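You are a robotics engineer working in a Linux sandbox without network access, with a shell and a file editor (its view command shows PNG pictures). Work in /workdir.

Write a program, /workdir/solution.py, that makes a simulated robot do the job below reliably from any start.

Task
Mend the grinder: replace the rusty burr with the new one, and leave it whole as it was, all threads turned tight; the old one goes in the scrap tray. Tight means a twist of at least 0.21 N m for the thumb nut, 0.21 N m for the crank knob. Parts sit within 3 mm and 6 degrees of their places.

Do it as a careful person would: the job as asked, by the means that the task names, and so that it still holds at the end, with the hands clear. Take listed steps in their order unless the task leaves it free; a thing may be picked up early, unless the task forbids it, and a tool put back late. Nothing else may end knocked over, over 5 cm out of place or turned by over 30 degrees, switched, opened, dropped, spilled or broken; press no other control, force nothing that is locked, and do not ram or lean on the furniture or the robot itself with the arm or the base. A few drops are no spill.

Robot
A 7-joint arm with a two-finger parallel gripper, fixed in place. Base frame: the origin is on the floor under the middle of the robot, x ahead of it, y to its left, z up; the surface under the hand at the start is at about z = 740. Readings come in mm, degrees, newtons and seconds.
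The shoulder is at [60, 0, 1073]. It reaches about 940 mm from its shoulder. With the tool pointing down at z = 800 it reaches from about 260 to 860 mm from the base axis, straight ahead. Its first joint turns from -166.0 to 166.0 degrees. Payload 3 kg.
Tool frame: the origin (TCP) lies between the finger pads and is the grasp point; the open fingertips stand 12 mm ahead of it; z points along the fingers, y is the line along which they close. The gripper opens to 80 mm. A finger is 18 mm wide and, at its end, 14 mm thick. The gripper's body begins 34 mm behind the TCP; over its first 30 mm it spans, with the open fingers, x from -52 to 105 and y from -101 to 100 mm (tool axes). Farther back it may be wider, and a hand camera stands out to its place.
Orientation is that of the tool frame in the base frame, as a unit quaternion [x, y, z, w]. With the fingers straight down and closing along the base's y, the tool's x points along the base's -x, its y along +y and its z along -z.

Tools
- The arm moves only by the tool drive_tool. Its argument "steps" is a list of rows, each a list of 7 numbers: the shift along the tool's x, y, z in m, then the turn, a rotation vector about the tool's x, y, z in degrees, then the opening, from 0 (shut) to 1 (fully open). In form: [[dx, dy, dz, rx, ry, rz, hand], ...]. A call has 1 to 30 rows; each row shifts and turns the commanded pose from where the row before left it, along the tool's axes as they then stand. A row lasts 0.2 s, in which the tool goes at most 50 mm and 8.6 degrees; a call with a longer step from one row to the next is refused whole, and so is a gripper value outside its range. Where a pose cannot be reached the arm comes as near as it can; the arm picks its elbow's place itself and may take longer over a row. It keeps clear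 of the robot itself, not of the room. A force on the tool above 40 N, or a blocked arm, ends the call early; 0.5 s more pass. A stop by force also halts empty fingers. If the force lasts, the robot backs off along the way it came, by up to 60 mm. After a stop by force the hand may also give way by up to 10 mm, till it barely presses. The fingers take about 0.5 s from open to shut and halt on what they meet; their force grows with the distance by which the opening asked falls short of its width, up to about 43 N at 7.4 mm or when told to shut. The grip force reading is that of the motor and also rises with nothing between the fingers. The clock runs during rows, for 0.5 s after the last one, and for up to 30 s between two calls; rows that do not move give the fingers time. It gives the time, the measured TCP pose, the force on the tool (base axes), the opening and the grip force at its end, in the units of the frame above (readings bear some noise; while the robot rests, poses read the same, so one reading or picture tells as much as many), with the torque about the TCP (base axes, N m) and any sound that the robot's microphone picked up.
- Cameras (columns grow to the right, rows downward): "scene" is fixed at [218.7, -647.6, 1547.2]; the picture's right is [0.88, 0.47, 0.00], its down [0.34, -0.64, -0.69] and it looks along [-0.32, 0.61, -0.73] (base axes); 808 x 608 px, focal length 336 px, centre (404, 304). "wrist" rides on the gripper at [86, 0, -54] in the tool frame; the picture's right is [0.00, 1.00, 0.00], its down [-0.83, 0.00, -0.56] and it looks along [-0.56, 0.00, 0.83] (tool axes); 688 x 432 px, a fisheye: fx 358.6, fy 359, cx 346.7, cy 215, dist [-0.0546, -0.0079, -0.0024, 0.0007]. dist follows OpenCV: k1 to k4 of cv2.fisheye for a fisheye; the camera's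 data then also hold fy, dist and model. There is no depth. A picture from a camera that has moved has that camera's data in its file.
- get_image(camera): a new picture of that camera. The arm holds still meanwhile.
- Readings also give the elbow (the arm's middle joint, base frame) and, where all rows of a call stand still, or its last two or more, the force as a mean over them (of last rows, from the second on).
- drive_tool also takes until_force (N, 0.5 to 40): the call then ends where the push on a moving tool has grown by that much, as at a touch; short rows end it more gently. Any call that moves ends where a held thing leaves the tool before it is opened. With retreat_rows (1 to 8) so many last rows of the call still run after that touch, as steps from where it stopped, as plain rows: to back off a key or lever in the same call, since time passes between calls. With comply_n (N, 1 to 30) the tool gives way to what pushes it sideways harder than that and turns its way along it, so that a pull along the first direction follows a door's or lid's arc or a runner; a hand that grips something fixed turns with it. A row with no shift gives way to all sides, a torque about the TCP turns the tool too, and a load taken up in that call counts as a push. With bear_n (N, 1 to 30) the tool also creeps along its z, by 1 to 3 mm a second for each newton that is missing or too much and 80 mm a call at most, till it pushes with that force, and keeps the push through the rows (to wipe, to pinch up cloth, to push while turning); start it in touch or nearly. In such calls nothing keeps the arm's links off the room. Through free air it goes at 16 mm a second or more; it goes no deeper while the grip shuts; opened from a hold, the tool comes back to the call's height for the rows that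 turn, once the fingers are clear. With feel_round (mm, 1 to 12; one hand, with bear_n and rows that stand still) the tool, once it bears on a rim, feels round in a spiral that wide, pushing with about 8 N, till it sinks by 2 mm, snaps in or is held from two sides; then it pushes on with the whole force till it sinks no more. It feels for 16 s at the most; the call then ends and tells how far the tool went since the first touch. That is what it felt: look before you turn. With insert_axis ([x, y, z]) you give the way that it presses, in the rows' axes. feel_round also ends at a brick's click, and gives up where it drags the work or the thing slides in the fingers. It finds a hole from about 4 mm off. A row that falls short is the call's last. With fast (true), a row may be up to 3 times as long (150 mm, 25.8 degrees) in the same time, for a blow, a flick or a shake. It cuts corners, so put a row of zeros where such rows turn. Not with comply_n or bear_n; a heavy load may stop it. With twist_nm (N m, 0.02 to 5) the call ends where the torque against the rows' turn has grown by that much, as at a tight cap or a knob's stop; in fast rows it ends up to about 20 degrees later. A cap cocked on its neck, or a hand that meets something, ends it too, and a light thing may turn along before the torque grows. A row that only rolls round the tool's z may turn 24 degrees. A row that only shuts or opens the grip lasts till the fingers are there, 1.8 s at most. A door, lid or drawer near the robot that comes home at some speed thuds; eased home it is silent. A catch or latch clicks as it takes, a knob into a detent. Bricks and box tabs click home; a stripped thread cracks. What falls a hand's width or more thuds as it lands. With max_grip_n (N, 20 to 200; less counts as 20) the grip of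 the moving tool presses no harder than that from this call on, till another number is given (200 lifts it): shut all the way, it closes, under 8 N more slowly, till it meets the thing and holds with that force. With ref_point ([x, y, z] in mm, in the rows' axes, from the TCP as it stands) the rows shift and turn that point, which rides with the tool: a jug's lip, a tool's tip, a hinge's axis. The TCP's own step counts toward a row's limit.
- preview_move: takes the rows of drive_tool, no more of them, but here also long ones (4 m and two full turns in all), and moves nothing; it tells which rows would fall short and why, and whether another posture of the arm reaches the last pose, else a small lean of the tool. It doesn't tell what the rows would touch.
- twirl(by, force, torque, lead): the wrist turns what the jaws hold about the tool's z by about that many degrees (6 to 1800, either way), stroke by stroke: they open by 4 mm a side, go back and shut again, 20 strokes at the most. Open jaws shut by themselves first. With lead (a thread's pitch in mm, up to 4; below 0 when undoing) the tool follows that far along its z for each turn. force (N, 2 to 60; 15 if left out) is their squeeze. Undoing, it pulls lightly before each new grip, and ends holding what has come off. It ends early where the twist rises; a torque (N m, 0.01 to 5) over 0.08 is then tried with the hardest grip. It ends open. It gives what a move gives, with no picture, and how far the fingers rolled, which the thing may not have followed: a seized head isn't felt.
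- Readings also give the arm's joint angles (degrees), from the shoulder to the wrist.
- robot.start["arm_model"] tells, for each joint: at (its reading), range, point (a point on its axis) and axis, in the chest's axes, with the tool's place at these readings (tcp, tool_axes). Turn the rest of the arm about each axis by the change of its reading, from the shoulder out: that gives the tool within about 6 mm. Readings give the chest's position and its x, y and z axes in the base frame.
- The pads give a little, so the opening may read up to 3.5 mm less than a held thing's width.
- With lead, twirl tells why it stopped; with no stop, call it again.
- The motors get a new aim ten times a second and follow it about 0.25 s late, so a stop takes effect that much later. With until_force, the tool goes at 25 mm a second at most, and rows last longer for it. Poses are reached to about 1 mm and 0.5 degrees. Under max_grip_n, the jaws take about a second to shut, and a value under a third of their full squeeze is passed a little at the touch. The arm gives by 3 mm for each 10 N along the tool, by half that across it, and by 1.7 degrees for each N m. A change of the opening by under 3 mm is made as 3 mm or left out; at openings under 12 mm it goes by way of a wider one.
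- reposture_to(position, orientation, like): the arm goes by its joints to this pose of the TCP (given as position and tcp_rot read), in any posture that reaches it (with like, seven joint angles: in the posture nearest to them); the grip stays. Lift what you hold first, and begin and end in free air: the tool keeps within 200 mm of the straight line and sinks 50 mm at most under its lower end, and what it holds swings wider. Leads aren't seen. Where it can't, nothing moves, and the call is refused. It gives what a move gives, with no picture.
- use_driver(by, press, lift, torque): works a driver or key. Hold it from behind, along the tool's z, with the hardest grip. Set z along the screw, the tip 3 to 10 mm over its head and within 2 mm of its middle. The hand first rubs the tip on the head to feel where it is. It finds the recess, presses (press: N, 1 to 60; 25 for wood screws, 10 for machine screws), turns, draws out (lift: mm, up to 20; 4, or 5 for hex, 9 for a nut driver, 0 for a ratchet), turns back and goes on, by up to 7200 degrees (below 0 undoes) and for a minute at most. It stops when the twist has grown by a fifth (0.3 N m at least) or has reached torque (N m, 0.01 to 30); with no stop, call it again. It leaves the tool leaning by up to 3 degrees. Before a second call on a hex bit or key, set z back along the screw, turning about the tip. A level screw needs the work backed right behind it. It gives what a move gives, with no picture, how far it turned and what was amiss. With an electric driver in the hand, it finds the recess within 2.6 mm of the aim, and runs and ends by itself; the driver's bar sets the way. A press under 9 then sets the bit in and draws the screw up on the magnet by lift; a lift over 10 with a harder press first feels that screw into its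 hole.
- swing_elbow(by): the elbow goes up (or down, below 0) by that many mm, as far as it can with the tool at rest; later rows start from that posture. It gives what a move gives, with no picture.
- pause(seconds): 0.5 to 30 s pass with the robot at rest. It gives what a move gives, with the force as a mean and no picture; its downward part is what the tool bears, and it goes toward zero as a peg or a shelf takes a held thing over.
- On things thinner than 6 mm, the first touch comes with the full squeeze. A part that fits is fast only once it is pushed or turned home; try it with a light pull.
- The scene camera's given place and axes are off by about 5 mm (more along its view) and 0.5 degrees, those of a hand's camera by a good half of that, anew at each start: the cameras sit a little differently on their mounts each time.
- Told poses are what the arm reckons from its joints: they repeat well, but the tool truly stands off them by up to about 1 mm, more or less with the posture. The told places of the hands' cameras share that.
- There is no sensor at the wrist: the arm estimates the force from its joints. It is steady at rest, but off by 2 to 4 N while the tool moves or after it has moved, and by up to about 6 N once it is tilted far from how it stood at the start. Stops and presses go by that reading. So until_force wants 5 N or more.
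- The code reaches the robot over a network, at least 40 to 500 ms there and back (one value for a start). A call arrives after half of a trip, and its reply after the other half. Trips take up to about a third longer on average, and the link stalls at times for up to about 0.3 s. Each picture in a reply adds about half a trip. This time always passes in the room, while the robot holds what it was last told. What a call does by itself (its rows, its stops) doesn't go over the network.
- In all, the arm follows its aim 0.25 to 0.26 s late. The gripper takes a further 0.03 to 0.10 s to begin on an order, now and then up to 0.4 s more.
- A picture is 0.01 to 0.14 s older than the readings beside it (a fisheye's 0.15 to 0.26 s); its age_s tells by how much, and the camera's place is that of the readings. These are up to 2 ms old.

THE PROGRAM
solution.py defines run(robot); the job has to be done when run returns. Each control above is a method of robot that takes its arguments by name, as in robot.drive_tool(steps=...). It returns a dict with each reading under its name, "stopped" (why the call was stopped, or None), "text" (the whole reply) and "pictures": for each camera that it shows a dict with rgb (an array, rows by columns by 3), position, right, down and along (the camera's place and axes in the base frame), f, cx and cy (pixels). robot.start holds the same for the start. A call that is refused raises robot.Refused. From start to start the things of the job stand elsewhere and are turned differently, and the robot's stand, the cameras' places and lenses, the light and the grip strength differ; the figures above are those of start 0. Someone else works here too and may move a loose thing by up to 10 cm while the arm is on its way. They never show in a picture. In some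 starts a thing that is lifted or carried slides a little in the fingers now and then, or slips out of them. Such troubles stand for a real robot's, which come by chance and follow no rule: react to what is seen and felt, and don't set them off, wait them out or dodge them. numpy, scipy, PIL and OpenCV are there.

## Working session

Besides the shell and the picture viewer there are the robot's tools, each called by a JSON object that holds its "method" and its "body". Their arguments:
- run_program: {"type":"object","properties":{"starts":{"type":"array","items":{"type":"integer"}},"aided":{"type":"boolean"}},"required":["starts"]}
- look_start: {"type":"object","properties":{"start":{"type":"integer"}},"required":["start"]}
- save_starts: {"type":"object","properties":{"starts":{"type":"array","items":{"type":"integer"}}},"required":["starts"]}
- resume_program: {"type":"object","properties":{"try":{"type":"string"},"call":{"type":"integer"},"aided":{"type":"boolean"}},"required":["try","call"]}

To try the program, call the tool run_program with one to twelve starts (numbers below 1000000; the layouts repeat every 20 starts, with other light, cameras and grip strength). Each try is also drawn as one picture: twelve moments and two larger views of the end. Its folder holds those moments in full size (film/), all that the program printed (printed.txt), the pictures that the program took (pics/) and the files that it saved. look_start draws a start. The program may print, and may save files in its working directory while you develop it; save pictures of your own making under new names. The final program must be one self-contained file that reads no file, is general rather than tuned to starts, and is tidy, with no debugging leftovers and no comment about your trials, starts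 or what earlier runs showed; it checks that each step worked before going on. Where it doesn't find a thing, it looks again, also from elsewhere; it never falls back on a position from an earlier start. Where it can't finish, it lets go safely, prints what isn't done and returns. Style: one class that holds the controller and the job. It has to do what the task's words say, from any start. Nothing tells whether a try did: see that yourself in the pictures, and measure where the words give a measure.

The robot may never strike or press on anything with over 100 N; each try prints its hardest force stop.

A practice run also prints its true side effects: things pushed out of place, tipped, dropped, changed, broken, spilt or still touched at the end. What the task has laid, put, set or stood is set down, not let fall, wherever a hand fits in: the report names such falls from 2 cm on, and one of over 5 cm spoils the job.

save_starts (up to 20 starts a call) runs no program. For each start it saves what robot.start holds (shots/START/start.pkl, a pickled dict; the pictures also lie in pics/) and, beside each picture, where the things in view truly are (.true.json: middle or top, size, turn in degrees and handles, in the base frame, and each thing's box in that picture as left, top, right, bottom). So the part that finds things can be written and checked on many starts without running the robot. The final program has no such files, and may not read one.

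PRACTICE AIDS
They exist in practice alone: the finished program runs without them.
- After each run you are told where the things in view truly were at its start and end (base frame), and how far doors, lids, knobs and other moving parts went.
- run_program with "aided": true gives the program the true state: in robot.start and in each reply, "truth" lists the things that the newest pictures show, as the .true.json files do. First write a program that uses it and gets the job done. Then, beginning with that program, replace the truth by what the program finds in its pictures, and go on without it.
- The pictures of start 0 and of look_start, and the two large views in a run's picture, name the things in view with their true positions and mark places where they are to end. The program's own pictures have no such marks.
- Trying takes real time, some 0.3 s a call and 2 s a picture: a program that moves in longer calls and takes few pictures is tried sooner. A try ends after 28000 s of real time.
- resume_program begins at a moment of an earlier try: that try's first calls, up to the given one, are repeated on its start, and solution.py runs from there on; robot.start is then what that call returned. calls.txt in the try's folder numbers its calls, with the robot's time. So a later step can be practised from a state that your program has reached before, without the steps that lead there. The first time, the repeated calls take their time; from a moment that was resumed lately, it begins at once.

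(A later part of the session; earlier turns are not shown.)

```bash
cd /workdir && sed -n 1,430p src/f_job*
```

```text
# ---------------------------------------------------------------- controller and job

ALOFT = 1090.0
CAUGHT = 1.7  # a hand that stays this far short of its aim bears on something
CELL = 5
MAP_STEPS = span(700, CELL)
ON_BENCH, ANYHOW = (4, 4, 0.1, 1e-3, 1e-3, 8), (3, 3, 3, 6, 6, 6)


class Mender:
    """Drives the arm, keeps track of where things are, and does the job.

    A step that goes wrong raises RuntimeError; it is then tried afresh from what the camera shows.
    """

    def __init__(self, robot):
        self.robot = robot
        self.shoulder = np.add(robot.start["chest position"], robot.start["arm_model"]["point"][0])
        self.note(robot.start)
        self.aim, self.opening = self.tool, 80.0
        self.mount = np.eye(4)
        self.grinder = self.bench_hue = self.bare = self.backdrop = None
        self.at, self.mounted = {}, set(STRIP)
        self.holding = self.held = None

    # ------------------------------------------------------------ moving

    def note(self, reading):
        self.reading = reading
        self.tool = pose(*reading["position"], *Rotation.from_quat(reading["tcp_rot"]).as_rotvec(degrees=True))

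    def drive(self, way, **options):
        """Goes through pairs of pose and opening; tells whether it got to the end."""
        for first in range(0, len(way), 30):
            rows = []
            for goal, opening in way[first:first + 30]:
                step = between(self.aim, goal)
                rows.append(np.round([*step[:3] / 1000, *step[3:], opening / 80], 7).tolist())
                self.aim, self.opening = goal, opening
            self.note(self.robot.drive_tool(steps=rows, **options))
            if self.reading["stopped"]:
                self.aim = self.tool
            if self.holding and self.reading["width"] < 0.6 * PARTS[self.holding].width:
                name, self.holding = self.holding, None
                self.at[name] = self.tool @ self.held
                raise RuntimeError(f"the {name} slipped out of the fingers")
            if self.reading["stopped"]:
                return False
        return True

    def move(self, poses):
        """Goes through free air and comes to rest.  The aim follows what is read, so errors don't add up."""
        for allowed in (12, 4):
            if not self.drive([(goal, self.opening) for goal in poses + poses[-1:] * 2]):
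                raise RuntimeError("the hand was stopped on its way")
            error = np.linalg.norm(between(self.aim, self.tool))
            self.aim = blend(self.aim, self.tool, 1 if error > 4 else 0.3)
            if error <= 4:
                return
            if error > allowed:
                raise RuntimeError("the hand fell short of its goal")
            poses = line(self.aim, poses[-1])

    def press(self, goal, pace=5.0, **options):
        """Goes toward a pose that may lie in touch; gives by how much the hand stays above it."""
        self.drive([(step, self.opening) for step in line(self.aim, goal, pace) + [goal]], **options)
        return self.tool[2, 3] - goal[2, 3]

    def creep(self, goal, force=12):
        """Goes up or down till something is in the way; gives by how much the hand stays above the goal.

        The force reading is rough, so a stop counts only if the hand then fails to follow a further small step.
        """
        for _ in range(30):
            gap = abs(self.press(goal, 8, until_force=force))
            if not self.reading["stopped"] or abs(self.press(blend(self.aim, goal, 3 / max(gap, 3)), 3)) > CAUGHT:
                break
        return self.tool[2, 3] - goal[2, 3]

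    def jaws(self, opening, **options):
        self.drive([(self.aim, opening)] * 2, **options)

    def straighten(self):
        """Where the upper arm or forearm has crept round, lifts the hand high and takes an easy posture."""
        _, azimuth, _, bearing, lean = course_of(self.aim, self.shoulder)
        limits = (100, 161) if lean > 40 or self.holding else (55, 120)
        if (np.abs(self.reading["joint angles"])[[2, 4]] < limits).all():
            return
        self.drive([(step, self.opening) for step in line(self.aim, at_height(self.aim, ALOFT))])
        bearing = np.clip(bearing, 130, 280)
        goal = hand_at([560, azimuth, ALOFT, bearing, 0], self.shoulder)
        self.note(self.robot.reposture_to(position=goal[:3, 3].tolist(),
                                          orientation=Rotation.from_matrix(goal[:3, :3]).as_quat().tolist(),
                                          like=[float(azimuth), 5, 0, 115, 0, 60, float(180 - bearing)]))
        self.aim = self.tool

    def travel(self, goal):
        """Goes straight up, across over everything that is known, and straight down."""
        self.straighten()
        way = sweep(self.aim, goal, self.shoulder)
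        height = max(self.aim[2, 3], goal[2, 3])
        if self.backdrop is not None:
            tops = np.maximum(self.tops(), self.grinder[2, 3])
            height = max(height, *(step[2, 3] + 14 - self.headroom(step, tops) for step in way))
        way = [at_height(step, height) for step in way]
        self.move(line(self.aim, way[0]) + way + way[-1:] + line(way[-1], goal))

    # ------------------------------------------------------------ what is where

    def seat(self, name):
        x, z = PARTS[name].seat
        return self.grinder @ pose(x, 0, z)

    def things(self, *but):
        """Shapes and poses of all that stands about, but for the named parts and the held one."""
        loose = [(PARTS[name].shape, frame) for name, frame in self.at.items() if name not in (*but, self.holding)]
        return [(BASE, self.grinder)] + loose

    def cells(self, points):
        steps = (apply(np.linalg.inv(self.grinder), points)[..., :2] - MAP_STEPS[0]) / CELL
        return tuple(np.clip(np.rint(steps).astype(int), 0, len(MAP_STEPS) - 1).T)

    def map_points(self, height=0.0):
        return apply(self.grinder, grid(MAP_STEPS, MAP_STEPS, [height])).reshape(len(MAP_STEPS), -1, 3)

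    def tops(self, *but, margin=2):
        """Map of the heights of things, widened by some cells; zero over bare bench."""
        tops = self.backdrop.copy()
        for shape, frame in self.things(*but):
            points = apply(frame, shape.edges[:, :3])
            np.maximum.at(tops, self.cells(points), points[:, 2])
        return ndimage.maximum_filter(tops, 2 * margin + 1)

    def bulk(self, opening=None):
        """Points all over the hand and its load, in the tool's frame."""
        jaws = corners(fingers(self.reading["width"] if opening is None else opening), 4)
        load = [apply(self.held, PARTS[self.holding].shape.edges[::3, :3])] if self.holding else []
        return np.vstack([HAND, jaws, *load])

    def headroom(self, hand, tops, opening=None):
        """How far the hand, the wrist and the load stay above the map's things."""
        points = np.vstack([apply(hand, self.bulk(opening)), apply(wrist_of(hand, self.shoulder), WRIST)])
        return (points[:, 2] - tops[self.cells(points)]).min()

    def over_grinder(self, x, y, z, turn, lean=0.0):
        return self.grinder @ hand_pose(x, y, z, turn, lean)

    def within_reach(self, hand):
        course = course_of(hand, self.shoulder)
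        return hand_at([np.clip(course[0], 380, 720), *course[1:]], self.shoulder)

    def with_headroom(self, hand):
        return raised(hand, max(0, 14 - self.headroom(hand, self.tops(), self.opening)))

    def vantage(self, hand):
        return self.with_headroom(self.within_reach(hand))

    # ------------------------------------------------------------ looking

    def shoot(self):
        picture = self.robot.get_image(camera="wrist")["pictures"]["wrist"]
        return develop(picture, self.mount, self.tool, self.reading["width"])

    def look_from(self, hand):
        self.travel(hand)
        return self.shoot()

    def find_grinder(self):
        azimuth = course_of(self.tool, self.shoulder)[1]
        for swing in (0, -35, 35, -70, 70, -105, 105):
            view = hand_at([450, np.clip(azimuth + swing, -120, 120), 1120, 180, 0], self.shoulder)
            sure, self.grinder = spot_grinder(self.look_from(view), 740)
            if sure > 0.55:
                return
        raise RuntimeError("the grinder is not to be seen")

    def survey(self):
        """Measures the grinder and the camera's mount, maps the bench, and finds the loose things."""
        self.mount, self.backdrop = np.eye(4), None
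        self.find_grinder()
        high = [self.within_reach(self.over_grinder(0, y, 340, turn))
                for y, turn in ((-200, -90), (-70, 0), (-70, 180))]
        near = [self.over_grinder(*view) for view in ((0, -10, 250, 75), (40, 0, 215, 0), (0, 0, 225, 0, 35),
                                                      (0, -40, 215, -90), (-40, 0, 215, 180), (0, 0, 225, 180, 35))]
        shots = [self.look_from(view) for view in high[:2] + near + high[2:]]
        rough = refine(shots, WHOLE, self.grinder, [9, 9, 9, 0.01, 0.01, 5], reaches=(20, 12))
        self.mount, self.grinder, shots = calibrate(shots, WHOLE, upright(rough))
        if agreement(shots, WHOLE, self.grinder) < 0.5:
            raise RuntimeError("the pictures of the grinder don't agree")
        self.at = {name: self.seat(name) for name in STRIP}
        self.map_bench(shots)
        wide = shots[:2] + shots[-1:]
        for name in ("tray", "new burr"):
            places = [place for shot in wide for place in self.blots(name, shot)]
            if not (self.spot(name, wide, places, rests(name)[:1]) or self.hunt(name)):
                raise RuntimeError(f"the {name} is not to be seen")

    def map_bench(self, shots):
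        """Notes where bare wood is.  What stands behind the grinder counts as a tall board leaning back."""
        nearby = apply(self.grinder, outline(rod(140, 0, 1), 0, 5)[0])
        self.bench_hue = np.median([hue(pick_pixels(shot.rgb, project(shot, nearby))) for shot in shots[:2]], (0, 1))
        points = self.map_points()
        wood, red = ([pick_pixels(coloured(shot, colour, self.bench_hue), project(shot, points)) for shot in shots]
                     for colour in (WOOD, RED))
        plate = in_solids([slab(95, 70, -1, 1)], apply(np.linalg.inv(self.grinder), points))
        self.bare = ~ndimage.binary_opening(~np.any(wood + [np.sum(red, 0) > 2, plate], 0), np.ones((9, 9)))
        depth = CELL * np.cumsum(~self.bare & (MAP_STEPS > 0), axis=1)
        self.bare &= depth == 0
        self.backdrop = np.where(depth > 0, self.grinder[2, 3] + np.minimum(15 + 2.2 * depth, 270), 0)

    def tinted(self, name, shot):
        """Mask of the pixels that have a thing's colour or gleam."""
        return coloured(shot, PARTS[name].colour, self.bench_hue) | (shot.rgb[..., 1] > 240) & shot.room

    def blots(self, name, shot):
        """Places on the bench where the shot shows a thing's colour, or something that is neither wood nor known."""
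        part, points = PARTS[name], self.map_points()
        known = [ndimage.binary_dilation(covered(shot, shape.solids, frame), iterations=3)
                 for shape, frame in self.things(name)]
        light = shot.rgb[..., 1]
        contrast = abs(np.log((light + 8) / (cv2.medianBlur(light.astype(np.uint8), 101) + 8.0)))
        odd = (~coloured(shot, WOOD, self.bench_hue) | (contrast > 0.45)) & ~np.any(known, 0)
        own = self.tinted(name, shot) & ~np.any(known[1:], 0)
        size, height = part.shape.solids[0].a / CELL, np.median(part.shape.edges[:, 2])
        marks = pick_pixels((0.5 * odd + 0.5 * own) * shot.room, project(shot, points + [0, 0, height]))
        score = ndimage.gaussian_filter(marks, 0.6 * size) - 1.3 * ndimage.gaussian_filter(marks, 2 * size)
        near = self.bare & (np.linalg.norm(points - shot.camera[:3, 3], axis=2) < 680)
        return [points[cell] for cell in peaks(score * near, 0.12, 8, 3)]

    def spot(self, name, shots, places, ways):
        """Looks for a loose thing about these places, lying in one of these ways; tells whether it is there."""
        part, others, level = PARTS[name], self.things(name), self.grinder[2, 3]
        best, found = 0.55, None
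        for place, way in product(places, ways):
            period = 360 if 45 < tilt_of(way) < 135 else part.period
            frames = [pose(*place, rz=yaw) @ way for yaw in range(0, period or 1, 10)]
            by_plate = in_solids([slab(120, 85, -1, 1)], apply(np.linalg.inv(self.grinder), place))
            shifts = grid(span(30, 2), span(30, 2), (0, 5, 10) if by_plate else (0,))
            starts = search(shots, part.shape, frames, shifts, others, keep=2)
            sure, frame = best_fit(shots, part.shape, starts, ANYHOW if len(ways) > 1 else ON_BENCH, others)
            if sure > best and apply(frame, corners(part.shape.solids, 2))[:, 2].min() > level - 2.5:
                best, found = sure, frame
        if found is None:
            return False
        standing = tilt_of(found) < 5 and found[2, 3] < level + 2.5
        self.at[name] = at_height(upright(found), level) if standing else found
        self.mounted.discard(name)
        return True

    def examine(self, name, place):
        """Looks for a thing at one place, from close by and from three sides."""
        reach, azimuth, z = course_of(pose(*place), self.shoulder)[:3]
        views = [hand_at([reach, azimuth, z + 100, bearing, 0], self.shoulder) for bearing in (320, 200, 80)]
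        shots = [self.look_from(self.vantage(view)) for view in views]
        return self.spot(name, shots, [place], rests(name))

    def hunt(self, name):
        """Looks for a thing on the bench: about where it was, then from one high place after another."""
        places = [(0, -200, -90), (0, -50, 180), (0, -50, 0), (-300, -150, -90), (300, -150, -90), (0, -50, 75)]
        views = [self.over_grinder(x, y, 300, turn) for x, y, turn in places]
        if name in self.at:
            x, y, _ = apply(np.linalg.inv(self.grinder), self.at[name][:3, 3])
            views.insert(0, self.over_grinder(x, y - 50, 210, -90))
        examined = []
        for view in views:
            for place in self.blots(name, self.look_from(self.vantage(view))):
                if all(np.linalg.norm(place - other) > 20 for other in examined):
                    examined.append(place)
                    if self.examine(name, place):
                        return True
        return False

    def lumps(self, name, shots):
        """Points over the grinder's plate where several shots show a part's colour, small known things aside."""
        axes = span(99, 3), span(66, 3), np.arange(15, 165, 3)
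        points = apply(self.grinder, grid(*axes)).reshape(*map(len, axes), 3)
        votes = 0
        for shot in shots:
            known = [covered(shot, [s for s in shape.solids if min(s.a, s.b) < 16], frame)
                     for shape, frame in self.things(name, "hopper")]
            own = self.tinted(name, shot) & ~ndimage.binary_dilation(np.any(known, 0), iterations=2)
            votes = votes + pick_pixels(own, project(shot, points)) / len(shots)
        return [points[cell] for cell in peaks(ndimage.gaussian_filter(votes ** 2, 1.5), 0.15, 6, 3)]

    def spot_on_grinder(self, name):
        """Looks for a part on the grinder: on its axis, caught askew there, or lying anyhow where its colour shows."""
        part, seat, others = PARTS[name], self.seat(name), self.things(name)
        views = ((0, -10, 250, 75), (0, 0, 225, 180, 35), (0, -10, 225, -90, 15), (0, 0, 225, 0, 35))
        shots = [self.look_from(self.over_grinder(*view)) for view in views]
        middle, nearby = pose(z=np.median(part.shape.edges[:, 2])), grid(*[span(15, 3)] * 3)
        rises = grid([0], [0], np.arange(0, self.clear_height(name) - seat[2, 3] - 10, 1.5))
        trials = [(seat @ middle, 0, 6, rises), (raised(seat, 9) @ middle, 24, 8, nearby)]
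        best, found = 0.5, None
        for place, most, step, shifts in trials + [(pose(*lump), 180, 18, nearby) for lump in self.lumps(name, shots)]:
            frames = [place @ turn @ np.linalg.inv(middle) for turn in attitudes(part.period, most, step)]
            starts = search(shots, part.shape, frames, shifts, others, keep=5)
            sure, frame = best_fit(shots, part.shape, [seat] + starts, ANYHOW, others)
            if sure > best + 0.05:
                best, found = sure, frame
            if best > 0.68:
                break
        if found is not None:
            self.at[name] = found
            self.mounted.discard(name)
            if tilt_of(found) < 30 and np.linalg.norm((found - seat)[:2, 3]) < part.shape.bores[0].a:
                self.mounted.add(name)
        return found is not None

    def confirm(self, name, shots):
        """Measures a standing part about where it is thought to be; tells whether the last shot shows it there."""
        part, others = PARTS[name], self.things(name)
        slack = [*ON_BENCH[:5], ON_BENCH[5] if part.period else 1e-3]
        frames = [self.at[name] @ pose(rz=turn) for turn in span(20 if part.period else 0, 5)]
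        starts = frames[::2] + search(shots[:1], part.shape, frames, grid(span(8, 1), span(8, 1), [0]), others)
        frame = best_fit(shots, part.shape, starts, slack, others)[1]
        there = best_fit(shots[-1:], part.shape, [frame], slack, others)[0] > 0.48
        if there:
            self.at[name] = frame
        return there

    def seen_seat(self, name, shot):
        """A part's seat as this shot shows the grinder, which takes out the arm's error in this posture."""
        others = self.things()[1:] + ([(PARTS[name].shape, self.tool @ self.held)] if self.holding else [])
        grinder = refine([shot], BASE, self.grinder, [1, 1, 0.02, 1e-3, 1e-3, 0.2], others, reaches=(4, 2.5, 2))
        return grinder @ np.linalg.inv(self.grinder) @ self.seat(name)

    def check_hold(self, shot):
        """Measures the held part between the fingers; gives how far it has tipped.

        It counts as having spun, slid far or tipped only where that fits clearly better.
        """
        part, others, axes = PARTS[self.holding], self.things(), pad_axes(self.tool)
        before = self.tool @ self.held
        spin = 5 if part.period else 1e-3
        slack = [0.1, 0.3, 1.0 if tilt_of(self.tool) > 140 else 0.05, 0.02, 0.02, spin]
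        sure, frame = best_fit([shot], part.shape, [before], slack, others, axes)
        spun = [before @ pose(rz=angle) for angle in span(21, 7) if part.period == 180]
        fit = best_fit([shot], part.shape, spun, slack, others, axes)
        if fit[0] > sure + 0.04:
            sure, frame = fit
        for aside, tip, gain in ((0, 0, 0.12), (10, 20, 0.22)):
            tipped = [axes @ pose(ry=angle) @ np.linalg.inv(axes) @ frame for angle in span(tip, 4)]
            slides = grid(span(aside, 0.7), [0], span(12, 0.5)) @ axes[:3, :3].T
            slack = [0.1 + aside / 5, 0.3, 2, 0.02, 0.02 + tip / 5, spin]
            fit = best_fit([shot], part.shape, search([shot], part.shape, tipped, slides, others), slack, others, axes)
            if fit[0] > sure + gain:
                sure, frame = fit
        self.held = np.linalg.inv(self.tool) @ frame
        return np.linalg.norm(between(before, frame)[3:5])

    # ------------------------------------------------------------ gripping

    def seat_grips(self, name):
        """The hand's poses for a part in its seat, best first."""
        part, seat = PARTS[name], self.seat(name)
        yaw = yaw_of(seat)
        if part.thread:
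            return [grip_on(part, seat, yaw + (0 if part.seat[0] > 0 else 180), 0)]
        if len(part.heights) == 1:
            return [grip_on(part, seat, yaw + turn, 0) for turn in part.turns]
        easy = wrap(course_of(seat, self.shoulder)[1] + 20 - yaw - 90)
        clear_of_studs = 15 if name == "ring" else 22
        return [grip_on(part, seat, yaw + 90 + np.clip(easy, -clear_of_studs, clear_of_studs), LEAN)]

    def grinder_grip(self, name):
        """The hand's pose for a part as it is on the grinder; leaning, it comes from where the shaft leaves it room."""
        part, seat, hand = PARTS[name], self.seat(name), self.seat_grips(name)[0]
        shift = (self.at[name] - seat)[:3] @ [0, 0, part.heights[-1], 1]
        if len(part.heights) > 1:
            turns = range(0, 101, 20)
        else:
            turns = [wrap(yaw_of(self.at[name]) - yaw_of(seat), part.period) if part.period else 0]
        hands = [pose(*shift) @ seat @ pose(rz=turn) @ np.linalg.inv(seat) @ hand for turn in turns]
        return min(hands, key=lambda h: (spare_reach(h, self.shoulder) < 0, max(shift @ pad_axes(h)[:3, 0], 9)))

    def free_grip(self, name, choices, least):
        """Of pairs of heading and lean for gripping a loose part, the first with ample room, or else the roomiest."""
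        tops = self.tops(name)
        hands = [grip_on(PARTS[name], self.at[name], *choice) for choice in choices]
        rooms = [min(spare_reach(hand, self.shoulder), self.headroom(hand, tops, PARTS[name].opening), 15)
                 for hand in hands]
        return hands[np.argmax(rooms)] if max(rooms) > least else None

    def look_before(self, name, hand):
        """Opens the fingers for a part and looks down at it from over the hand's pose for gripping it."""
        self.opening = PARTS[name].opening
        view = raised(hand, 55)
        if tilt_of(hand) > 175 and spare_reach(view @ pose(x=-45), self.shoulder) > 15:
            view = view @ pose(x=-45)
        return self.look_from(self.with_headroom(view))

    def lower_to(self, hand):
        above, near = at_height(hand, self.aim[2, 3]), raised(hand, 28)
        self.move(line(self.aim, above) + [above] + line(above, near))
        if self.creep(hand) > 2:
            raise RuntimeError("something is in the fingers' way")
        self.move([hand])

    def close_on(self, name):
        """Grips a part.  If it stands askew, the pads square it up."""
        self.jaws(0, max_grip_n=GRIP)
        held = np.linalg.inv(self.tool) @ self.at[name]
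        axis = held[:3, 2]
        if not -2.5 < self.reading["width"] - PARTS[name].width < 2.5 + 35 * abs(axis[1]):
            raise RuntimeError(f"the fingers missed the {name}")
        self.holding, self.held = name, pose(0, 0, 0, *np.degrees(np.cross(axis, axis * [1, 0, 1]))) @ held

    def let_go(self):
        name, self.holding = self.holding, None
        self.at[name] = self.tool @ self.held
        self.jaws(np.clip(self.reading["width"] + 10, PARTS[name].opening, 80))

    def pick(self, name, choices, least):
        """Takes a loose part with one of the grips, if any leaves the least room asked.

        The part is measured from above, and again when it stands between the fingers.
        """
        hand = self.free_grip(name, choices, least)
        if hand is None:
            return False
        onto = np.linalg.inv(self.at[name]) @ hand
        shots = [self.look_before(name, hand)]
        if self.confirm(name, shots):
            self.lower_to(self.at[name] @ onto)
            if self.confirm(name, shots + [self.shoot()]):
                self.move([self.at[name] @ onto])
                self.close_on(name)
                return True
```

```bash
cd /workdir && sed -n '431,$p' src/f_job*; cat dev/drop.py dev/resume.py dev/mk.sh
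```

```text
        raise RuntimeError(f"the {name} is not where it was")

    def choices_from_above(self, name):
        part, heading = PARTS[name], yaw_of(pad_axes(self.aim))
        turns = part.turns if len(part.heights) == 1 else ANY_TURN
        headings = sorted((yaw_of(self.at[name]) + turn for turn in turns), key=lambda h: abs(wrap(h - heading)))
        return [(h, lean) for lean in (0, 10, 15, 20, -15, -20, 27, -27, 35) for h in headings]

    def pick_from_above(self, name):
        if not self.pick(name, self.choices_from_above(name), 1):
            raise RuntimeError(f"the hand has no room to grip the {name}")

    # ------------------------------------------------------------ setting down

    def stance(self):
        """The hand's pose, heading along x, that stands the held part upright on the origin."""
        hand = np.linalg.inv(self.held)
        return pose(rz=-yaw_of(pad_axes(hand))) @ hand

    def free_spot(self, stance, bearings, next_turn=None):
        """The hand's pose, from its stance and one of the bearings, that has the held part well apart from all else.

        With next_turn, the leaning hand can take it again there at that turn from its x.
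        """
        part, tops, points = PARTS[self.holding], self.tops(), self.map_points()
        room = CELL * ndimage.distance_transform_edt(self.bare & (tops == 0))
        ranges = np.linalg.norm(points[..., :2] - self.shoulder[:2], axis=2)
        cost = np.linalg.norm(points - self.grinder[:3, 3], axis=2) + abs(ranges - 560) / 2 - 3 * np.minimum(room, 85)
        spots = sorted(map(tuple, np.argwhere(room[::4, ::4] > 40) * 4), key=lambda cell: cost[cell])
        for cell, bearing in product(spots, bearings):
            hand = pose(*points[cell], rz=course_of(pose(*points[cell]), self.shoulder)[1] + bearing) @ stance
            stand = hand @ self.held
            hands = [hand] if next_turn is None else [hand, grip_on(part, stand, yaw_of(stand) + next_turn, LEAN)]
            if (room[self.cells(apply(stand, part.shape.edges[::5, :3]))].min() > 35
                    and min(spare_reach(h, self.shoulder) for h in hands) > 55
                    and min(self.headroom(h, tops, 80) for h in hands) > 15):
                return hand
        raise RuntimeError(f"there is no room to set the {self.holding} down")

    def set_down(self, hand):
        """Lowers the held part till it stands, lets go and looks at it."""
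        name = self.holding
        point, heading = (hand @ self.held)[:3, 3], yaw_of(pad_axes(hand))
        self.check_hold(self.look_from(raised(hand, 25)))
        hand = pose(*point, rz=heading) @ self.stance()
        self.move(line(self.aim, raised(hand, 20)) + line(raised(hand, 20), raised(hand, 5), 8))
        if not any(self.press(raised(hand, -depth), 3) > 1 for depth in (2, 4, 6, 8)):
            raise RuntimeError(f"the {name} found nothing to stand on")
        self.let_go()
        self.at[name] = at_height(upright(self.at[name]), point[2])
        self.move(line(self.aim, raised(hand, 55), 20))
        if not self.confirm(name, [self.shoot()]):
            raise RuntimeError(f"the {name} did not stay where it was put")

    def lay_down(self, lean):
        """Puts the held part on the bench as it hangs in the hand at this lean, and looks how it comes to rest."""
        name, stance = self.holding, hand_pose(0, 0, 0, 0, lean)
        stance = raised(stance, -apply(stance, self.bulk())[:, 2].min())
        hand = self.free_spot(stance, (90, 75) if lean > 40 else (180, 240, 120))
        self.travel(raised(hand, 20))
        self.creep(hand)
        self.let_go()
        if not self.examine(name, at_height(self.at[name], self.grinder[2, 3])[:3, 3]):
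            self.locate(name)

    # ------------------------------------------------------------ threads

    def stroke_span(self, name):
        """The hand's pose at the clockwise end of its room round a threaded part, and that room."""
        hand = self.seat_grips(name)[0]
        bearing = course_of(hand, self.shoulder)[3]
        room = 46 if PARTS[name].seat[0] else 360
        low, high = max(bearing - room, 70), min(bearing + room, 350)
        return bearing - low, high - low

    def stroke(self, name, hand, turn, push=0.0):
        """Opens, goes back to the pose hand, grips the part and turns it."""
        back = course_of(self.aim, self.shoulder)[3] - course_of(hand, self.shoulder)[3]
        here, gripping = hand @ pose(rz=-back), raised(hand, -push)
        way = [(step, PARTS[name].opening) for step in [self.aim, here, *roll(here, back)]]
        way += [(step, 0) for step in [hand, gripping, *roll(gripping, turn)]]
        if not self.drive(way, max_grip_n=GRIP):
            raise RuntimeError(f"the hand was stopped while turning the {name}")
        if abs(self.reading["width"] - PARTS[name].width) > 2.5:
            raise RuntimeError(f"the fingers missed the {name}")

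    def unscrew(self, name):
        """Undoes the part between the open fingers till it follows a light pull."""
        part = PARTS[name]
        to_end, room = self.stroke_span(name)
        hand, hold = self.aim @ pose(rz=to_end), np.linalg.inv(self.aim) @ self.at[name]
        left = part.thread - between(self.seat(name), self.at[name])[2]
        for turned in np.arange(0, 360 * (part.thread + 4), room):
            self.stroke(name, raised(hand, min(turned / 360, left)), -room)
            if turned + room > 360 * left:
                rest = self.aim
                if self.press(raised(rest, 3)) > -1 and self.press(raised(rest, 5)) > -1.2:
                    self.holding, self.held = name, hold
                    return
                self.press(rest)
        raise RuntimeError(f"the {name} does not come off")

    def run_down(self, name):
        """Screws the part between the open fingers on, till it is just short of bearing."""
        to_end, room = self.stroke_span(name)
        hand = self.aim @ pose(rz=to_end - room)
        for turned in np.arange(0, 360 * FREE_TURNS - room, room):
            self.stroke(name, raised(hand, -turned / 360), room, 2 if turned < 540 else 0.6)
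        self.jaws(PARTS[name].opening)

    def twist(self, name, hand, limit):
        """Grips a threaded part and turns it on by a short stroke; tells whether the twist rose to the limit."""
        self.stroke(name, hand, 0)
        self.drive([(hand @ pose(rz=turn), 0) for turn in range(4, 61, 4)], twist_nm=limit)
        return "torque" in (self.reading["stopped"] or "")

    def tighten(self, name):
        """Turns a threaded part on till it resists three times running, then nips it up.

        Both limits lie well over the twist that is asked, as the reading is rough.
        """
        self.reach_into_grinder(name)
        hand, firm = self.aim @ pose(rz=-30), 0
        for _ in range(24):
            firm = firm + 1 if self.twist(name, hand, TIGHT) else 0
            if firm == 3:
                self.twist(name, hand, NIPPED)
                self.twist(name, hand, NIPPED)
                self.jaws(PARTS[name].opening)
                return self.check_seat(name)
        raise RuntimeError(f"the {name} does not get tight")

    # ------------------------------------------------------------ the job

    def reach_into_grinder(self, name):
        """Brings the open fingers round a part that is on the grinder."""
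        hand = self.grinder_grip(name)
        drift = self.seen_seat(name, self.look_before(name, hand)) @ np.linalg.inv(self.seat(name))
        self.at[name] = drift @ self.at[name]
        self.lower_to(drift @ hand)

    def take_off(self, name):
        if name not in self.mounted:
            return
        self.reach_into_grinder(name)
        if PARTS[name].thread:
            self.unscrew(name)
        else:
            self.close_on(name)
        self.park(name)

    def park(self, name):
        """Draws the held part off the grinder, if it is on it, and stands it on the bench."""
        rise = self.clear_height(name) - (self.aim @ self.held)[2, 3] if name in self.mounted else 20
        top = raised(self.aim, max(rise, 0))
        if self.creep(raised(self.aim, np.clip(rise, 0, 20)), 20) < -3:
            raise RuntimeError(f"the {name} is stuck")
        self.move(line(self.aim, top, 12))
        self.mounted.discard(name)
        self.check_hold(self.shoot())
        bearing, lean = course_of(self.aim, self.shoulder)[3:]
        if tilt_of(self.aim @ self.held) < 6:
            self.set_down(self.free_spot(self.stance(), (35, 55, 80) if lean > 40 else (bearing, 180, 120, 240)))
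        else:
            self.lay_down(lean)
            self.stand_up(name)

    def clear_height(self, name):
        """The height at which a part's foot is free of its shaft or stud."""
        return self.grinder[2, 3] + (78 if PARTS[name].seat[0] else 148) + 12

    def fetch(self, name):
        """Takes a part off the bench with a grip that fits at the grinder, moving it first if need be."""
        part = PARTS[name]
        if len(part.heights) == 1:
            return self.pick_from_above(name)
        turn = yaw_of(pad_axes(self.seat_grips(name)[0])) - yaw_of(self.grinder)
        for _ in range(3):
            if self.pick(name, [(yaw_of(self.at[name]) + turn + extra - 90, LEAN) for extra in part.turns], 10):
                return
            self.pick_from_above(name)
            offset = yaw_of(pad_axes(np.linalg.inv(self.held))) - turn
            self.set_down(self.free_spot(self.stance(), offset + np.array([45, 30, 65, 90, 120]), turn))
        raise RuntimeError(f"the hand has no room to grip the {name}")

    def line_up(self, name):
        """From one picture of part and grinder, the hand's pose that has the held part in its seat."""
        shot = self.shoot()
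        if self.check_hold(shot) > 4:
            raise RuntimeError(f"the {name} tipped in the fingers")
        return self.seated_hand(name, self.seen_seat(name, shot))

    def seated_hand(self, name, seat):
        """The hand's pose that has the held part in the seat, turned as suits the hand best."""
        period = PARTS[name].period
        hand = seat @ np.linalg.inv(self.held)
        turn = min((wrap(yaw_of(pad_axes(grip)) - yaw_of(pad_axes(hand))) for grip in self.seat_grips(name)), key=abs)
        return seat @ pose(rz=turn - (wrap(turn, period) if period else 0)) @ np.linalg.inv(self.held)

    def feel_in(self, hand):
        """Moves a part that bears on a rim round in a small spiral; gives the pose at which it sank."""
        axes = pad_axes(hand)
        wiggle = 0.7 if self.holding == "hopper" else 3.0
        for radius in (0.8, 1.5, 2.2, 3.0):
            angles = np.linspace(0, 2 * np.pi, int(8 + 4 * radius))
            way = [axes @ pose(radius * np.cos(a), radius * np.sin(a), rz=wiggle * np.sin(3 * a)) for a in angles]
            self.drive([(step @ np.linalg.inv(axes) @ hand, 0) for step in way])
            if self.press(hand) < CAUGHT:
                return pose(*(self.tool - hand)[:2, 3]) @ hand
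        raise RuntimeError(f"the {self.holding} does not go on")

    def sink(self, home, height):
        """Lowers the held part to this height over its seat, feeling it in wherever it catches.

        Takes and gives the hand's pose that has the part in its seat.
        """
        for _ in range(6):
            goal = raised(home, height)
            far = self.aim[2, 3] > goal[2, 3] + 8
            if (self.creep(goal) if far else self.press(goal, 3)) < CAUGHT:
                return home
            bearing = at_height(home, self.tool[2, 3] - 3)
            if self.press(bearing, 3) > CAUGHT:
                home = at_height(self.feel_in(bearing), home[2, 3])
        raise RuntimeError(f"the {self.holding} keeps catching")

    def put_on(self, name):
        part, seat = PARTS[name], self.seat(name)
        self.take_off(name)
        self.fetch(name)
        self.travel(raised(self.seated_hand(name, seat), self.clear_height(name) - seat[2, 3]))
        self.mounted.add(name)
        home, rims = self.line_up(name), np.subtract(part.rims, part.seat[1])
        self.move([at_height(home, self.aim[2, 3])])
        self.sink(home, rims[0] + 4)
        home = self.line_up(name)
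        for rim in rims:
            home = self.sink(self.sink(home, rim + 2.5), rim - 3)
        home = self.sink(home, part.thread + 3)
        if not 0.5 < self.press(raised(home, part.thread - 2.5), 3) < 4.5:
            raise RuntimeError(f"the {name} does not come to rest at the right height")
        self.let_go()
        if part.thread:
            self.move([grip_on(part, raised(home @ self.held, part.thread), yaw_of(self.seat_grips(name)[0]), 0)])
            self.run_down(name)
        self.check_seat(name)

    def judge_seat(self, name, shots):
        """Checks that the shots show a part in its seat.  Only touch tells a burr's height and turn."""
        part, seat = PARTS[name], self.seat(name)
        slack = [2, 2, 2 if len(part.heights) == 1 else 0.1, 1, 1, 5 if part.period > 90 else 1e-3]
        sure, frame = best_fit(shots, part.shape, [seat], slack, self.things(name))
        error = between(seat, frame)
        if sure < 0.4 or np.linalg.norm(error[:3]) > 2.8 or np.linalg.norm(error[3:5]) > 5.5 or abs(error[5]) > 5.5:
            raise RuntimeError(f"the {name} does not sit right")

    def check_seat(self, name):
        self.at[name] = self.seat(name)
        self.move(line(self.aim, raised(self.aim, 55), 20))
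        self.judge_seat(name, [self.shoot()])

    def over_tray(self):
        """The hand's pose that stands the held part in the tray."""
        tray, tops = self.at["tray"], self.tops()
        azimuth = course_of(tray, self.shoulder)[1]
        for x, bearing in product((0, -25, 25), range(90, 375, 15)):
            hand = pose(*apply(tray, [x, 0, 4]), rz=azimuth + bearing) @ self.stance()
            if spare_reach(hand, self.shoulder) > 5 and self.headroom(hand, tops, PARTS[self.holding].opening) > 4:
                return hand
        raise RuntimeError("the hand has no room over the tray")

    def in_tray(self, name):
        inside = np.linalg.inv(self.at["tray"]) @ self.at[name]
        return bool(in_solids([slab(68, 53, -5, 55)], apply(inside, PARTS[name].shape.edges[:, :3])).all())

    def sees_tray(self, view, name):
        """Whether the tray's colour fills its outline where it is thought to be, but for the named part."""
        shot = self.look_from(view)
        part = covered(shot, PARTS[name].shape.solids, self.tool @ self.held if self.holding else self.at[name])
        tray = covered(shot, TRAY.solids, self.at["tray"]) & shot.room & ~part
        return np.sum(tray & coloured(shot, RED, self.bench_hue)) > 0.85 * np.sum(tray)

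    def scrap(self, name):
        reach, azimuth, z = course_of(self.at["tray"], self.shoulder)[:3]
        view = self.vantage(hand_at([reach, azimuth, z + 150, 180, 0], self.shoulder))
        if not (self.sees_tray(view, name) or self.hunt("tray")):
            raise RuntimeError("the tray is not to be seen")
        if self.in_tray(name):
            return
        self.pick_from_above(name)
        if not self.sees_tray(raised(self.over_tray(), 110), name):
            raise RuntimeError("the tray is not where it was")
        self.set_down(self.over_tray())
        if not self.in_tray(name):
            raise RuntimeError(f"the {name} is not in the tray")

    def look_over(self):
        """Checks from two sides that the outer parts are all in their seats."""
        shots = [self.look_from(self.vantage(self.over_grinder(x, 0, 215, turn))) for x, turn in ((40, 0), (-40, 180))]
        for name in ("hopper", "left nut", "right nut", "bridge", "crank", "knob"):
            self.judge_seat(name, shots)

    # ------------------------------------------------------------ after a mishap

    def locate(self, name):
        by_seat = np.linalg.norm((self.at[name] - self.seat(name))[:2, 3]) < 30
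        looks = (self.spot_on_grinder, self.hunt) if by_seat else (self.hunt, self.spot_on_grinder)
        if not any(look(name) for look in looks):
            raise RuntimeError(f"the {name} is not to be seen")

    def handy(self, name):
        """Whether the job can go on with a part as it is now."""
        if name in self.mounted or name == "rusty burr" and self.in_tray(name):
            return True
        standing = tilt_of(self.at[name]) < 1 and abs(self.at[name][2, 3] - self.grinder[2, 3]) < 1
        return standing and self.free_grip(name, self.choices_from_above(name), 1) is not None

    def rescue(self, name):
        """Takes a part that has fallen over or is hemmed in, and puts it in the open as upright as the hand can."""
        maps = [np.maximum(self.tops(name, margin=margin), self.grinder[2, 3]) for margin in (2, 1, 0)]
        for tops, (hand, opening, lean) in product(maps, rescue_grips(name, self.at[name])):
            if spare_reach(hand, self.shoulder) > 10 and self.headroom(hand, tops, opening) > 0:
                break
        else:
            raise RuntimeError(f"the hand has no room to take the {name} up")
        self.opening = opening
        self.travel(self.with_headroom(raised(hand, 45)))
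        self.lower_to(hand)
        self.jaws(0, max_grip_n=GRIP)
        self.holding, self.held = name, np.linalg.inv(self.tool) @ self.at[name]
        self.move(line(self.aim, raised(self.aim, 20), 8))
        self.lay_down(lean)

    def stand_up(self, name):
        for _ in range(5):
            if self.handy(name):
                return
            self.rescue(name)
        raise RuntimeError(f"the {name} does not come to stand")

    def recover(self, name):
        """Gets the hand empty and the part to a known place from which it can be taken."""
        if self.holding:
            self.park(name)
        else:
            self.jaws(np.clip(self.reading["width"], PARTS[name].opening, 80))
            self.locate(name)
            self.stand_up(name)

    def attempt(self, action, *names):
        """Does one thing; tells whether it worked."""
        try:
            action(*names)
        except (RuntimeError, self.robot.Refused) as trouble:
            print(f"Trouble: {trouble}.")
            return False
        return True

    def persist(self, step, *names):
        """Tries a step, and again after each recovery; tells whether it worked in the end."""
        return self.attempt(step, *names) or any(
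            all(self.attempt(self.recover, name) for name in names) and self.attempt(step, *names) for _ in range(5))

    def ground(self):
        """Lowers the held part onto whatever is under it and lets go."""
        self.creep(at_height(self.aim, self.grinder[2, 3]))
        self.let_go()

    def withdraw(self):
        self.jaws(min(self.reading["width"] + 10, 80))
        self.move(line(self.aim, at_height(self.aim, ALOFT)))

    def work(self):
        plan = [(self.survey,)] + [(self.take_off, name) for name in STRIP]
        for name in BUILD:
            plan += [(self.put_on, name)] + [(self.tighten, threaded) for threaded in TIGHTEN_AFTER.get(name, ())]
        plan += [(self.scrap, "rusty burr"), (self.look_over,)]
        while plan and self.persist(*plan[0]):
            del plan[0]
        if self.holding:
            self.attempt(self.park, self.holding)
        if self.holding:
            self.attempt(self.ground)
        self.attempt(self.withdraw)
        left = [" the ".join([step.__name__.replace("_", " "), *names]) for step, *names in plan]
        print(f"Not done: {', '.join(left)}." if left else "The grinder is mended.")


def run(robot):
    Mender(robot).work()
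def toss(m, name, x, y, z, lean=55, pick=-25):
    """development test: lets a part fall from a tilted hand, then runs the recovery"""
    log('#### toss', name, x, y, z, lean)
    try:
        part = PARTS[name]
        turns = (90, 270) if name == 'bridge' else (0, 180) if name == 'crank' else (90, 270) if name == 'hopper' else ANY_TURN
        for turn in turns:
            p = apply(m.at[name], FALLS[name].waist); p[2] = max(p[2], m.grinder[2, 3] + (15.5 if name == 'bridge' else 17))
            hand = hand_pose(*p, yaw_of(m.at[name]) + turn, pick if name != 'bridge' else -5) @ pose(z=2 * (name == 'bridge'))
            op = 74 if name == 'bridge' else part.opening
            if spare_reach(hand, m.shoulder) > 5 and m.headroom(hand, m.tops(name), op) > 1: break
        else: return log('no toss grip')
        m.opening = op; m.travel(m.with_headroom(raised(hand, 45))); m.lower_to(hand); m.jaws(0, max_grip_n=GRIP)
        m.holding, m.held = name, np.linalg.inv(m.tool) @ m.at[name]
        m.move(line(m.aim, raised(m.aim, 20), 8))
        c = course_of(m.over_grinder(x, y, z, 0), m.shoulder)
        m.travel(m.with_headroom(hand_at([*c[:3], 90, lean], m.shoulder)))
        m.let_go(); m.jaws(80); m.robot.pause(seconds=2)
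    except Exception: return log(traceback.format_exc()[-100:])
    for _ in range(1):
        try: m.recover(name); break
        except (RuntimeError, m.robot.Refused) as e: log('!!', e)
    log('#### result', name, _err(name, m.at[name]))
def finish(m):
    pickle.dump(dict(rec=_REC, bare=m.bare, backdrop=m.backdrop, hue=m.bench_hue, shoulder=m.shoulder), open('rec.pkl', 'wb'))
def drop(m, name, x, y, z, yaw=0):
    """development test: lets a part fall onto the grinder, then recovers it"""
    log('#### drop', name, x, y, z, yaw, 'cpu %.0f' % time.process_time())
    try:
        m.fetch(name); seat = m.seat(name)
        hand = m.seated_hand(name, seat); top = raised(hand, m.clear_height(name) - seat[2, 3])
        m.travel(top)
        goal = seat @ pose(x, y, z - PARTS[name].seat[1], rz=yaw) @ np.linalg.inv(seat) @ hand
        m.move(line(m.aim, at_height(goal, m.aim[2, 3]))); m.move(line(m.aim, goal, 12))
        m.let_go(); m.jaws(80); m.robot.pause(seconds=2)
    except Exception: log(traceback.format_exc()[-200:])
    ok = m.attempt(m.recover, name) and m.attempt(m.take_off, name) or m.attempt(m.recover, name) and m.attempt(m.take_off, name)
    log('#### result', name, ok, _err(name, m.at[name]), tr(m, name))
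    return ok

def resumed(robot, run, n):
    R = pickle.load(open('/workdir/runs/%s/rec.pkl' % run, 'rb')); r = [x for x in R['rec'] if x['n'] <= n][-1]
    m = Mender.__new__(Mender); m.robot = _Spy(robot); m.robot.n = n; m.note(robot.start); _truth(robot.start)
    m.__dict__.update(aim=m.tool, mount=r['mount'], at=dict(r['at']), grinder=r['grinder'], holding=r['holding'], held=r['held'], bare=R['bare'], backdrop=R['backdrop'], bench_hue=R['hue'], shoulder=R['shoulder'])
    m.opening = 0 if m.holding else robot.start['width']
    m.mounted = {k for k, F in m.at.items() if k != 'tray' and np.linalg.norm((F - m.seat(k))[:2, 3]) < 10}
    return m
def tr(m, name):
    ts = _TRUTH.get(_TN.get(name, name), [])
    if not ts: return None
    t = min(ts, key=lambda t: np.linalg.norm(m.seat(name)[:3, 3] - t['centre'])); return apply(np.linalg.inv(m.grinder), t['centre']).round(1), t['yaw'], t['tilt']
cd /workdir; cat src/[a-f]_*.py > solution.py; [ "$1" = final ] || cat dev/debug.py $1 >> solution.py; python3 -m py_compile solution.py; rm -rf __pycache__; wc -l solution.py
```

```bash
cd /workdir && sh dev/mk.sh && python3 -m pyflakes solution.py 2>&1 | head; cat dev/debug.py | head -120
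```

```text
1538 solution.py
python3.13: No module named pyflakes


# ---- development only
import pickle, time, traceback
np.set_printoptions(precision=2, suppress=True, linewidth=200)
_LOG = open('log.txt', 'w'); _JL = open('joints.txt', 'w'); _REC = []; _TRUTH = {}
def log(*a): print(*a, file=_LOG); _LOG.flush()
_print = print
def print(*a, **k):
    _print(*a, **k)
    if 'file' not in k: log('!!', *a)
def _truth(r):
    tr = r.get('truth')
    if tr:
        _TRUTH.clear()
        for t in tr:
            if 'centre' in t: _TRUTH.setdefault(t['name'], []).append(t)
_TN = {'knob': 'crank knob', 'crank': 'grinder crank', 'bridge': 'bearing bridge', 'right nut': 'thumb nut', 'left nut': 'thumb nut', 'hopper': 'grinder hopper', 'ring': 'ring burr', 'tray': 'scrap tray'}
_TC = {'knob': (0,0,10), 'crank': (0,39.6,28), 'bridge': (0,0,8.75), 'right nut': (0,0,7.5), 'left nut': (0,0,7.5), 'hopper': (0,0,22.5), 'ring': (0,0,13), 'tray': (0,0,12.5)}
def _err(name, F):
    ts = _TRUTH.get(_TN.get(name, name))
    if not ts or F is None: return ''
    c = apply(F, _TC.get(name, (0, 0, 15))); t = min(ts, key=lambda t: np.linalg.norm(c - t['centre']))
    return 'ERR %s yaw %.1f/%s tilt %.1f/%s' % (np.round(c - t['centre'], 1), yaw_of(F), t['yaw'], tilt_of(F), t['tilt'])
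class _Spy:
    def __init__(s, robot): s.r = robot; s.start = robot.start; s.Refused = robot.Refused; s.n = 0; s.t = 0
    def __getattr__(s, k):
        def call(**kw):
            s.n += 1
            r = getattr(s.r, k)(**kw); _truth(r); s.t = r.get('clock', s.t)
            if 'joint angles' in r: _print(s.n, k, np.round(r['joint angles']), np.round(r['elbow']), np.round(r['position']), r['contact_force'], r['width'], file=_JL, flush=True)
            if r.get('stopped') and 'torque grew' not in r['stopped']: log('  #%d STOPPED' % s.n, r['stopped'][:170], r.get('contact_force'), r.get('width'), r.get('position'))
            if 'sound' in r['text'].lower() or 'heard' in r['text'].lower(): log('  #%d SOUND' % s.n, [l for l in r['text'].split('\n') if 'sound' in l.lower() or 'heard' in l.lower()])
            if k in ('swing_elbow', 'reposture_to'): log('  #%d swing' % s.n, r['joint angles'])
            return r
        return call
_agree = agreement; _AG = []
def agreement(*a, **k):
    v = _agree(*a, **k); _AG.append(v); return v
def _wrap(name, before=None, after=None):
    f = getattr(Mender, name, None)
    if f is None: return
    def g(self, *a, **k):
        if before: before(self, *a)
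        n = len(_AG); r = f(self, *a, **k)
        if after: after(self, r, np.array(_AG[n:]), *a)
        return r
    g.__name__ = name; setattr(Mender, name, g)
def _G(s, F): return np.round(between(s.grinder, F)[:3])
for _n in ('persist', 'hunt', 'recover', 'rescue'):
    _wrap(_n, lambda s, *a, n=_n: log('== %s %s #%d t=%.0f cpu=%.0f' % (n, ' '.join(getattr(x, '__name__', x) for x in a), s.robot.n, s.robot.t, time.process_time())))
_wrap('survey', None, lambda s, r, ag: log('survey mount', between(np.eye(4), s.mount), between(np.eye(4), s.grinder), _err('hopper', s.at['hopper'])))
_wrap('spot', None, lambda s, r, ag, name, *a: log('  spot', name, r, np.sort(ag)[::-1][:6], _err(name, s.at.get(name))))
_wrap('spot_on_grinder', None, lambda s, r, ag, name, *a: log('  on_grinder', name, r, ag, _G(s, s.at[name]), _err(name, s.at.get(name))))
_wrap('confirm', None, lambda s, r, ag, name, *a: log('  #%d confirm' % s.robot.n, name, r, ag, _G(s, s.at[name]), _err(name, s.at[name])))
_H = [None]
_wrap('check_hold', lambda s, *a: _H.append(s.tool @ s.held), lambda s, r, ag, sh: log('  #%d hold' % s.robot.n, np.r_[(s.tool @ s.held - _H[-1])[:3, 3] @ pad_axes(s.tool)[:3, :3], r].round(1), '%.2f' % _agree([sh], PARTS[s.holding].shape, s.tool @ s.held, s.things()), 'w', s.reading['width'], _err(s.holding, s.tool @ s.held)))
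_wrap('press', None, lambda s, r, ag, goal, *a: log('  #%d press %.1f' % (s.robot.n, r), (s.tool - goal)[:2, 3], s.reading['contact_force'], 'foot %.1f' % ((s.tool @ s.held)[2, 3] - s.grinder[2, 3]) if s.holding else ''))
_wrap('close_on', None, lambda s, r, ag, *a: log('  #%d closed' % s.robot.n, s.reading['width'], s.reading['gripper_force'], course_of(s.tool, s.shoulder).round(), np.round(s.reading['joint angles'])))
_wrap('feel_in', lambda s, *a: log('  FEEL', s.holding))
_TW = []
_wrap('drive', lambda s, *a: _H.append(s.tool), lambda s, r, ag, way: len(way) == 15 and way[0][1] == 0 and _TW.append('%.0f%s(%.2f)' % (between(_H[-1], s.tool)[5], '*' if s.reading['stopped'] else '', s.reading['wrist_torque'][2])))
_wrap('tighten', lambda *a: _TW.clear(), lambda s, r, ag, name: log('  twists', name, *_TW))
_bf = best_fit
def best_fit(shots, shape, starts, *a, **k):
    r = _bf(shots, shape, starts, *a, **k)
    import sys
    f = sys._getframe(1)
    if f.f_code.co_name == 'judge_seat': log('  #%d seat %s %.2f' % (f.f_locals['self'].robot.n, f.f_locals['name'], r[0]), between(starts[0], r[1]).round(1), _err(f.f_locals['name'], r[1]))
    return r
def _rec(s, r, ag): _REC.append(dict(n=s.robot.n, tool=s.tool, width=s.reading['width'], mount=s.mount, at=dict(s.at), grinder=s.grinder, holding=s.holding, held=s.held, truth=dict(_TRUTH)))
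_wrap('shoot', None, _rec)
def run(robot):
    m = Mender(_Spy(robot))
    try: m.work()
    except Exception: log(traceback.format_exc()[-900:]); print(traceback.format_exc()[-200:])
    log('END #%d t=%.0f cpu=%.0f' % (m.robot.n, m.robot.t, time.process_time()))
    pickle.dump(dict(rec=_REC, bare=m.bare, backdrop=m.backdrop, hue=m.bench_hue, shoulder=m.shoulder), open('rec.pkl', 'wb'))
_wrap('let_go', lambda s: log('  #%d let_go' % s.robot.n, s.reading['width'], course_of(s.tool, s.shoulder).round(), 'tilt %.0f' % tilt_of(s.tool @ s.held)) if tilt_of(s.tool @ s.held) > 3 else None)
```

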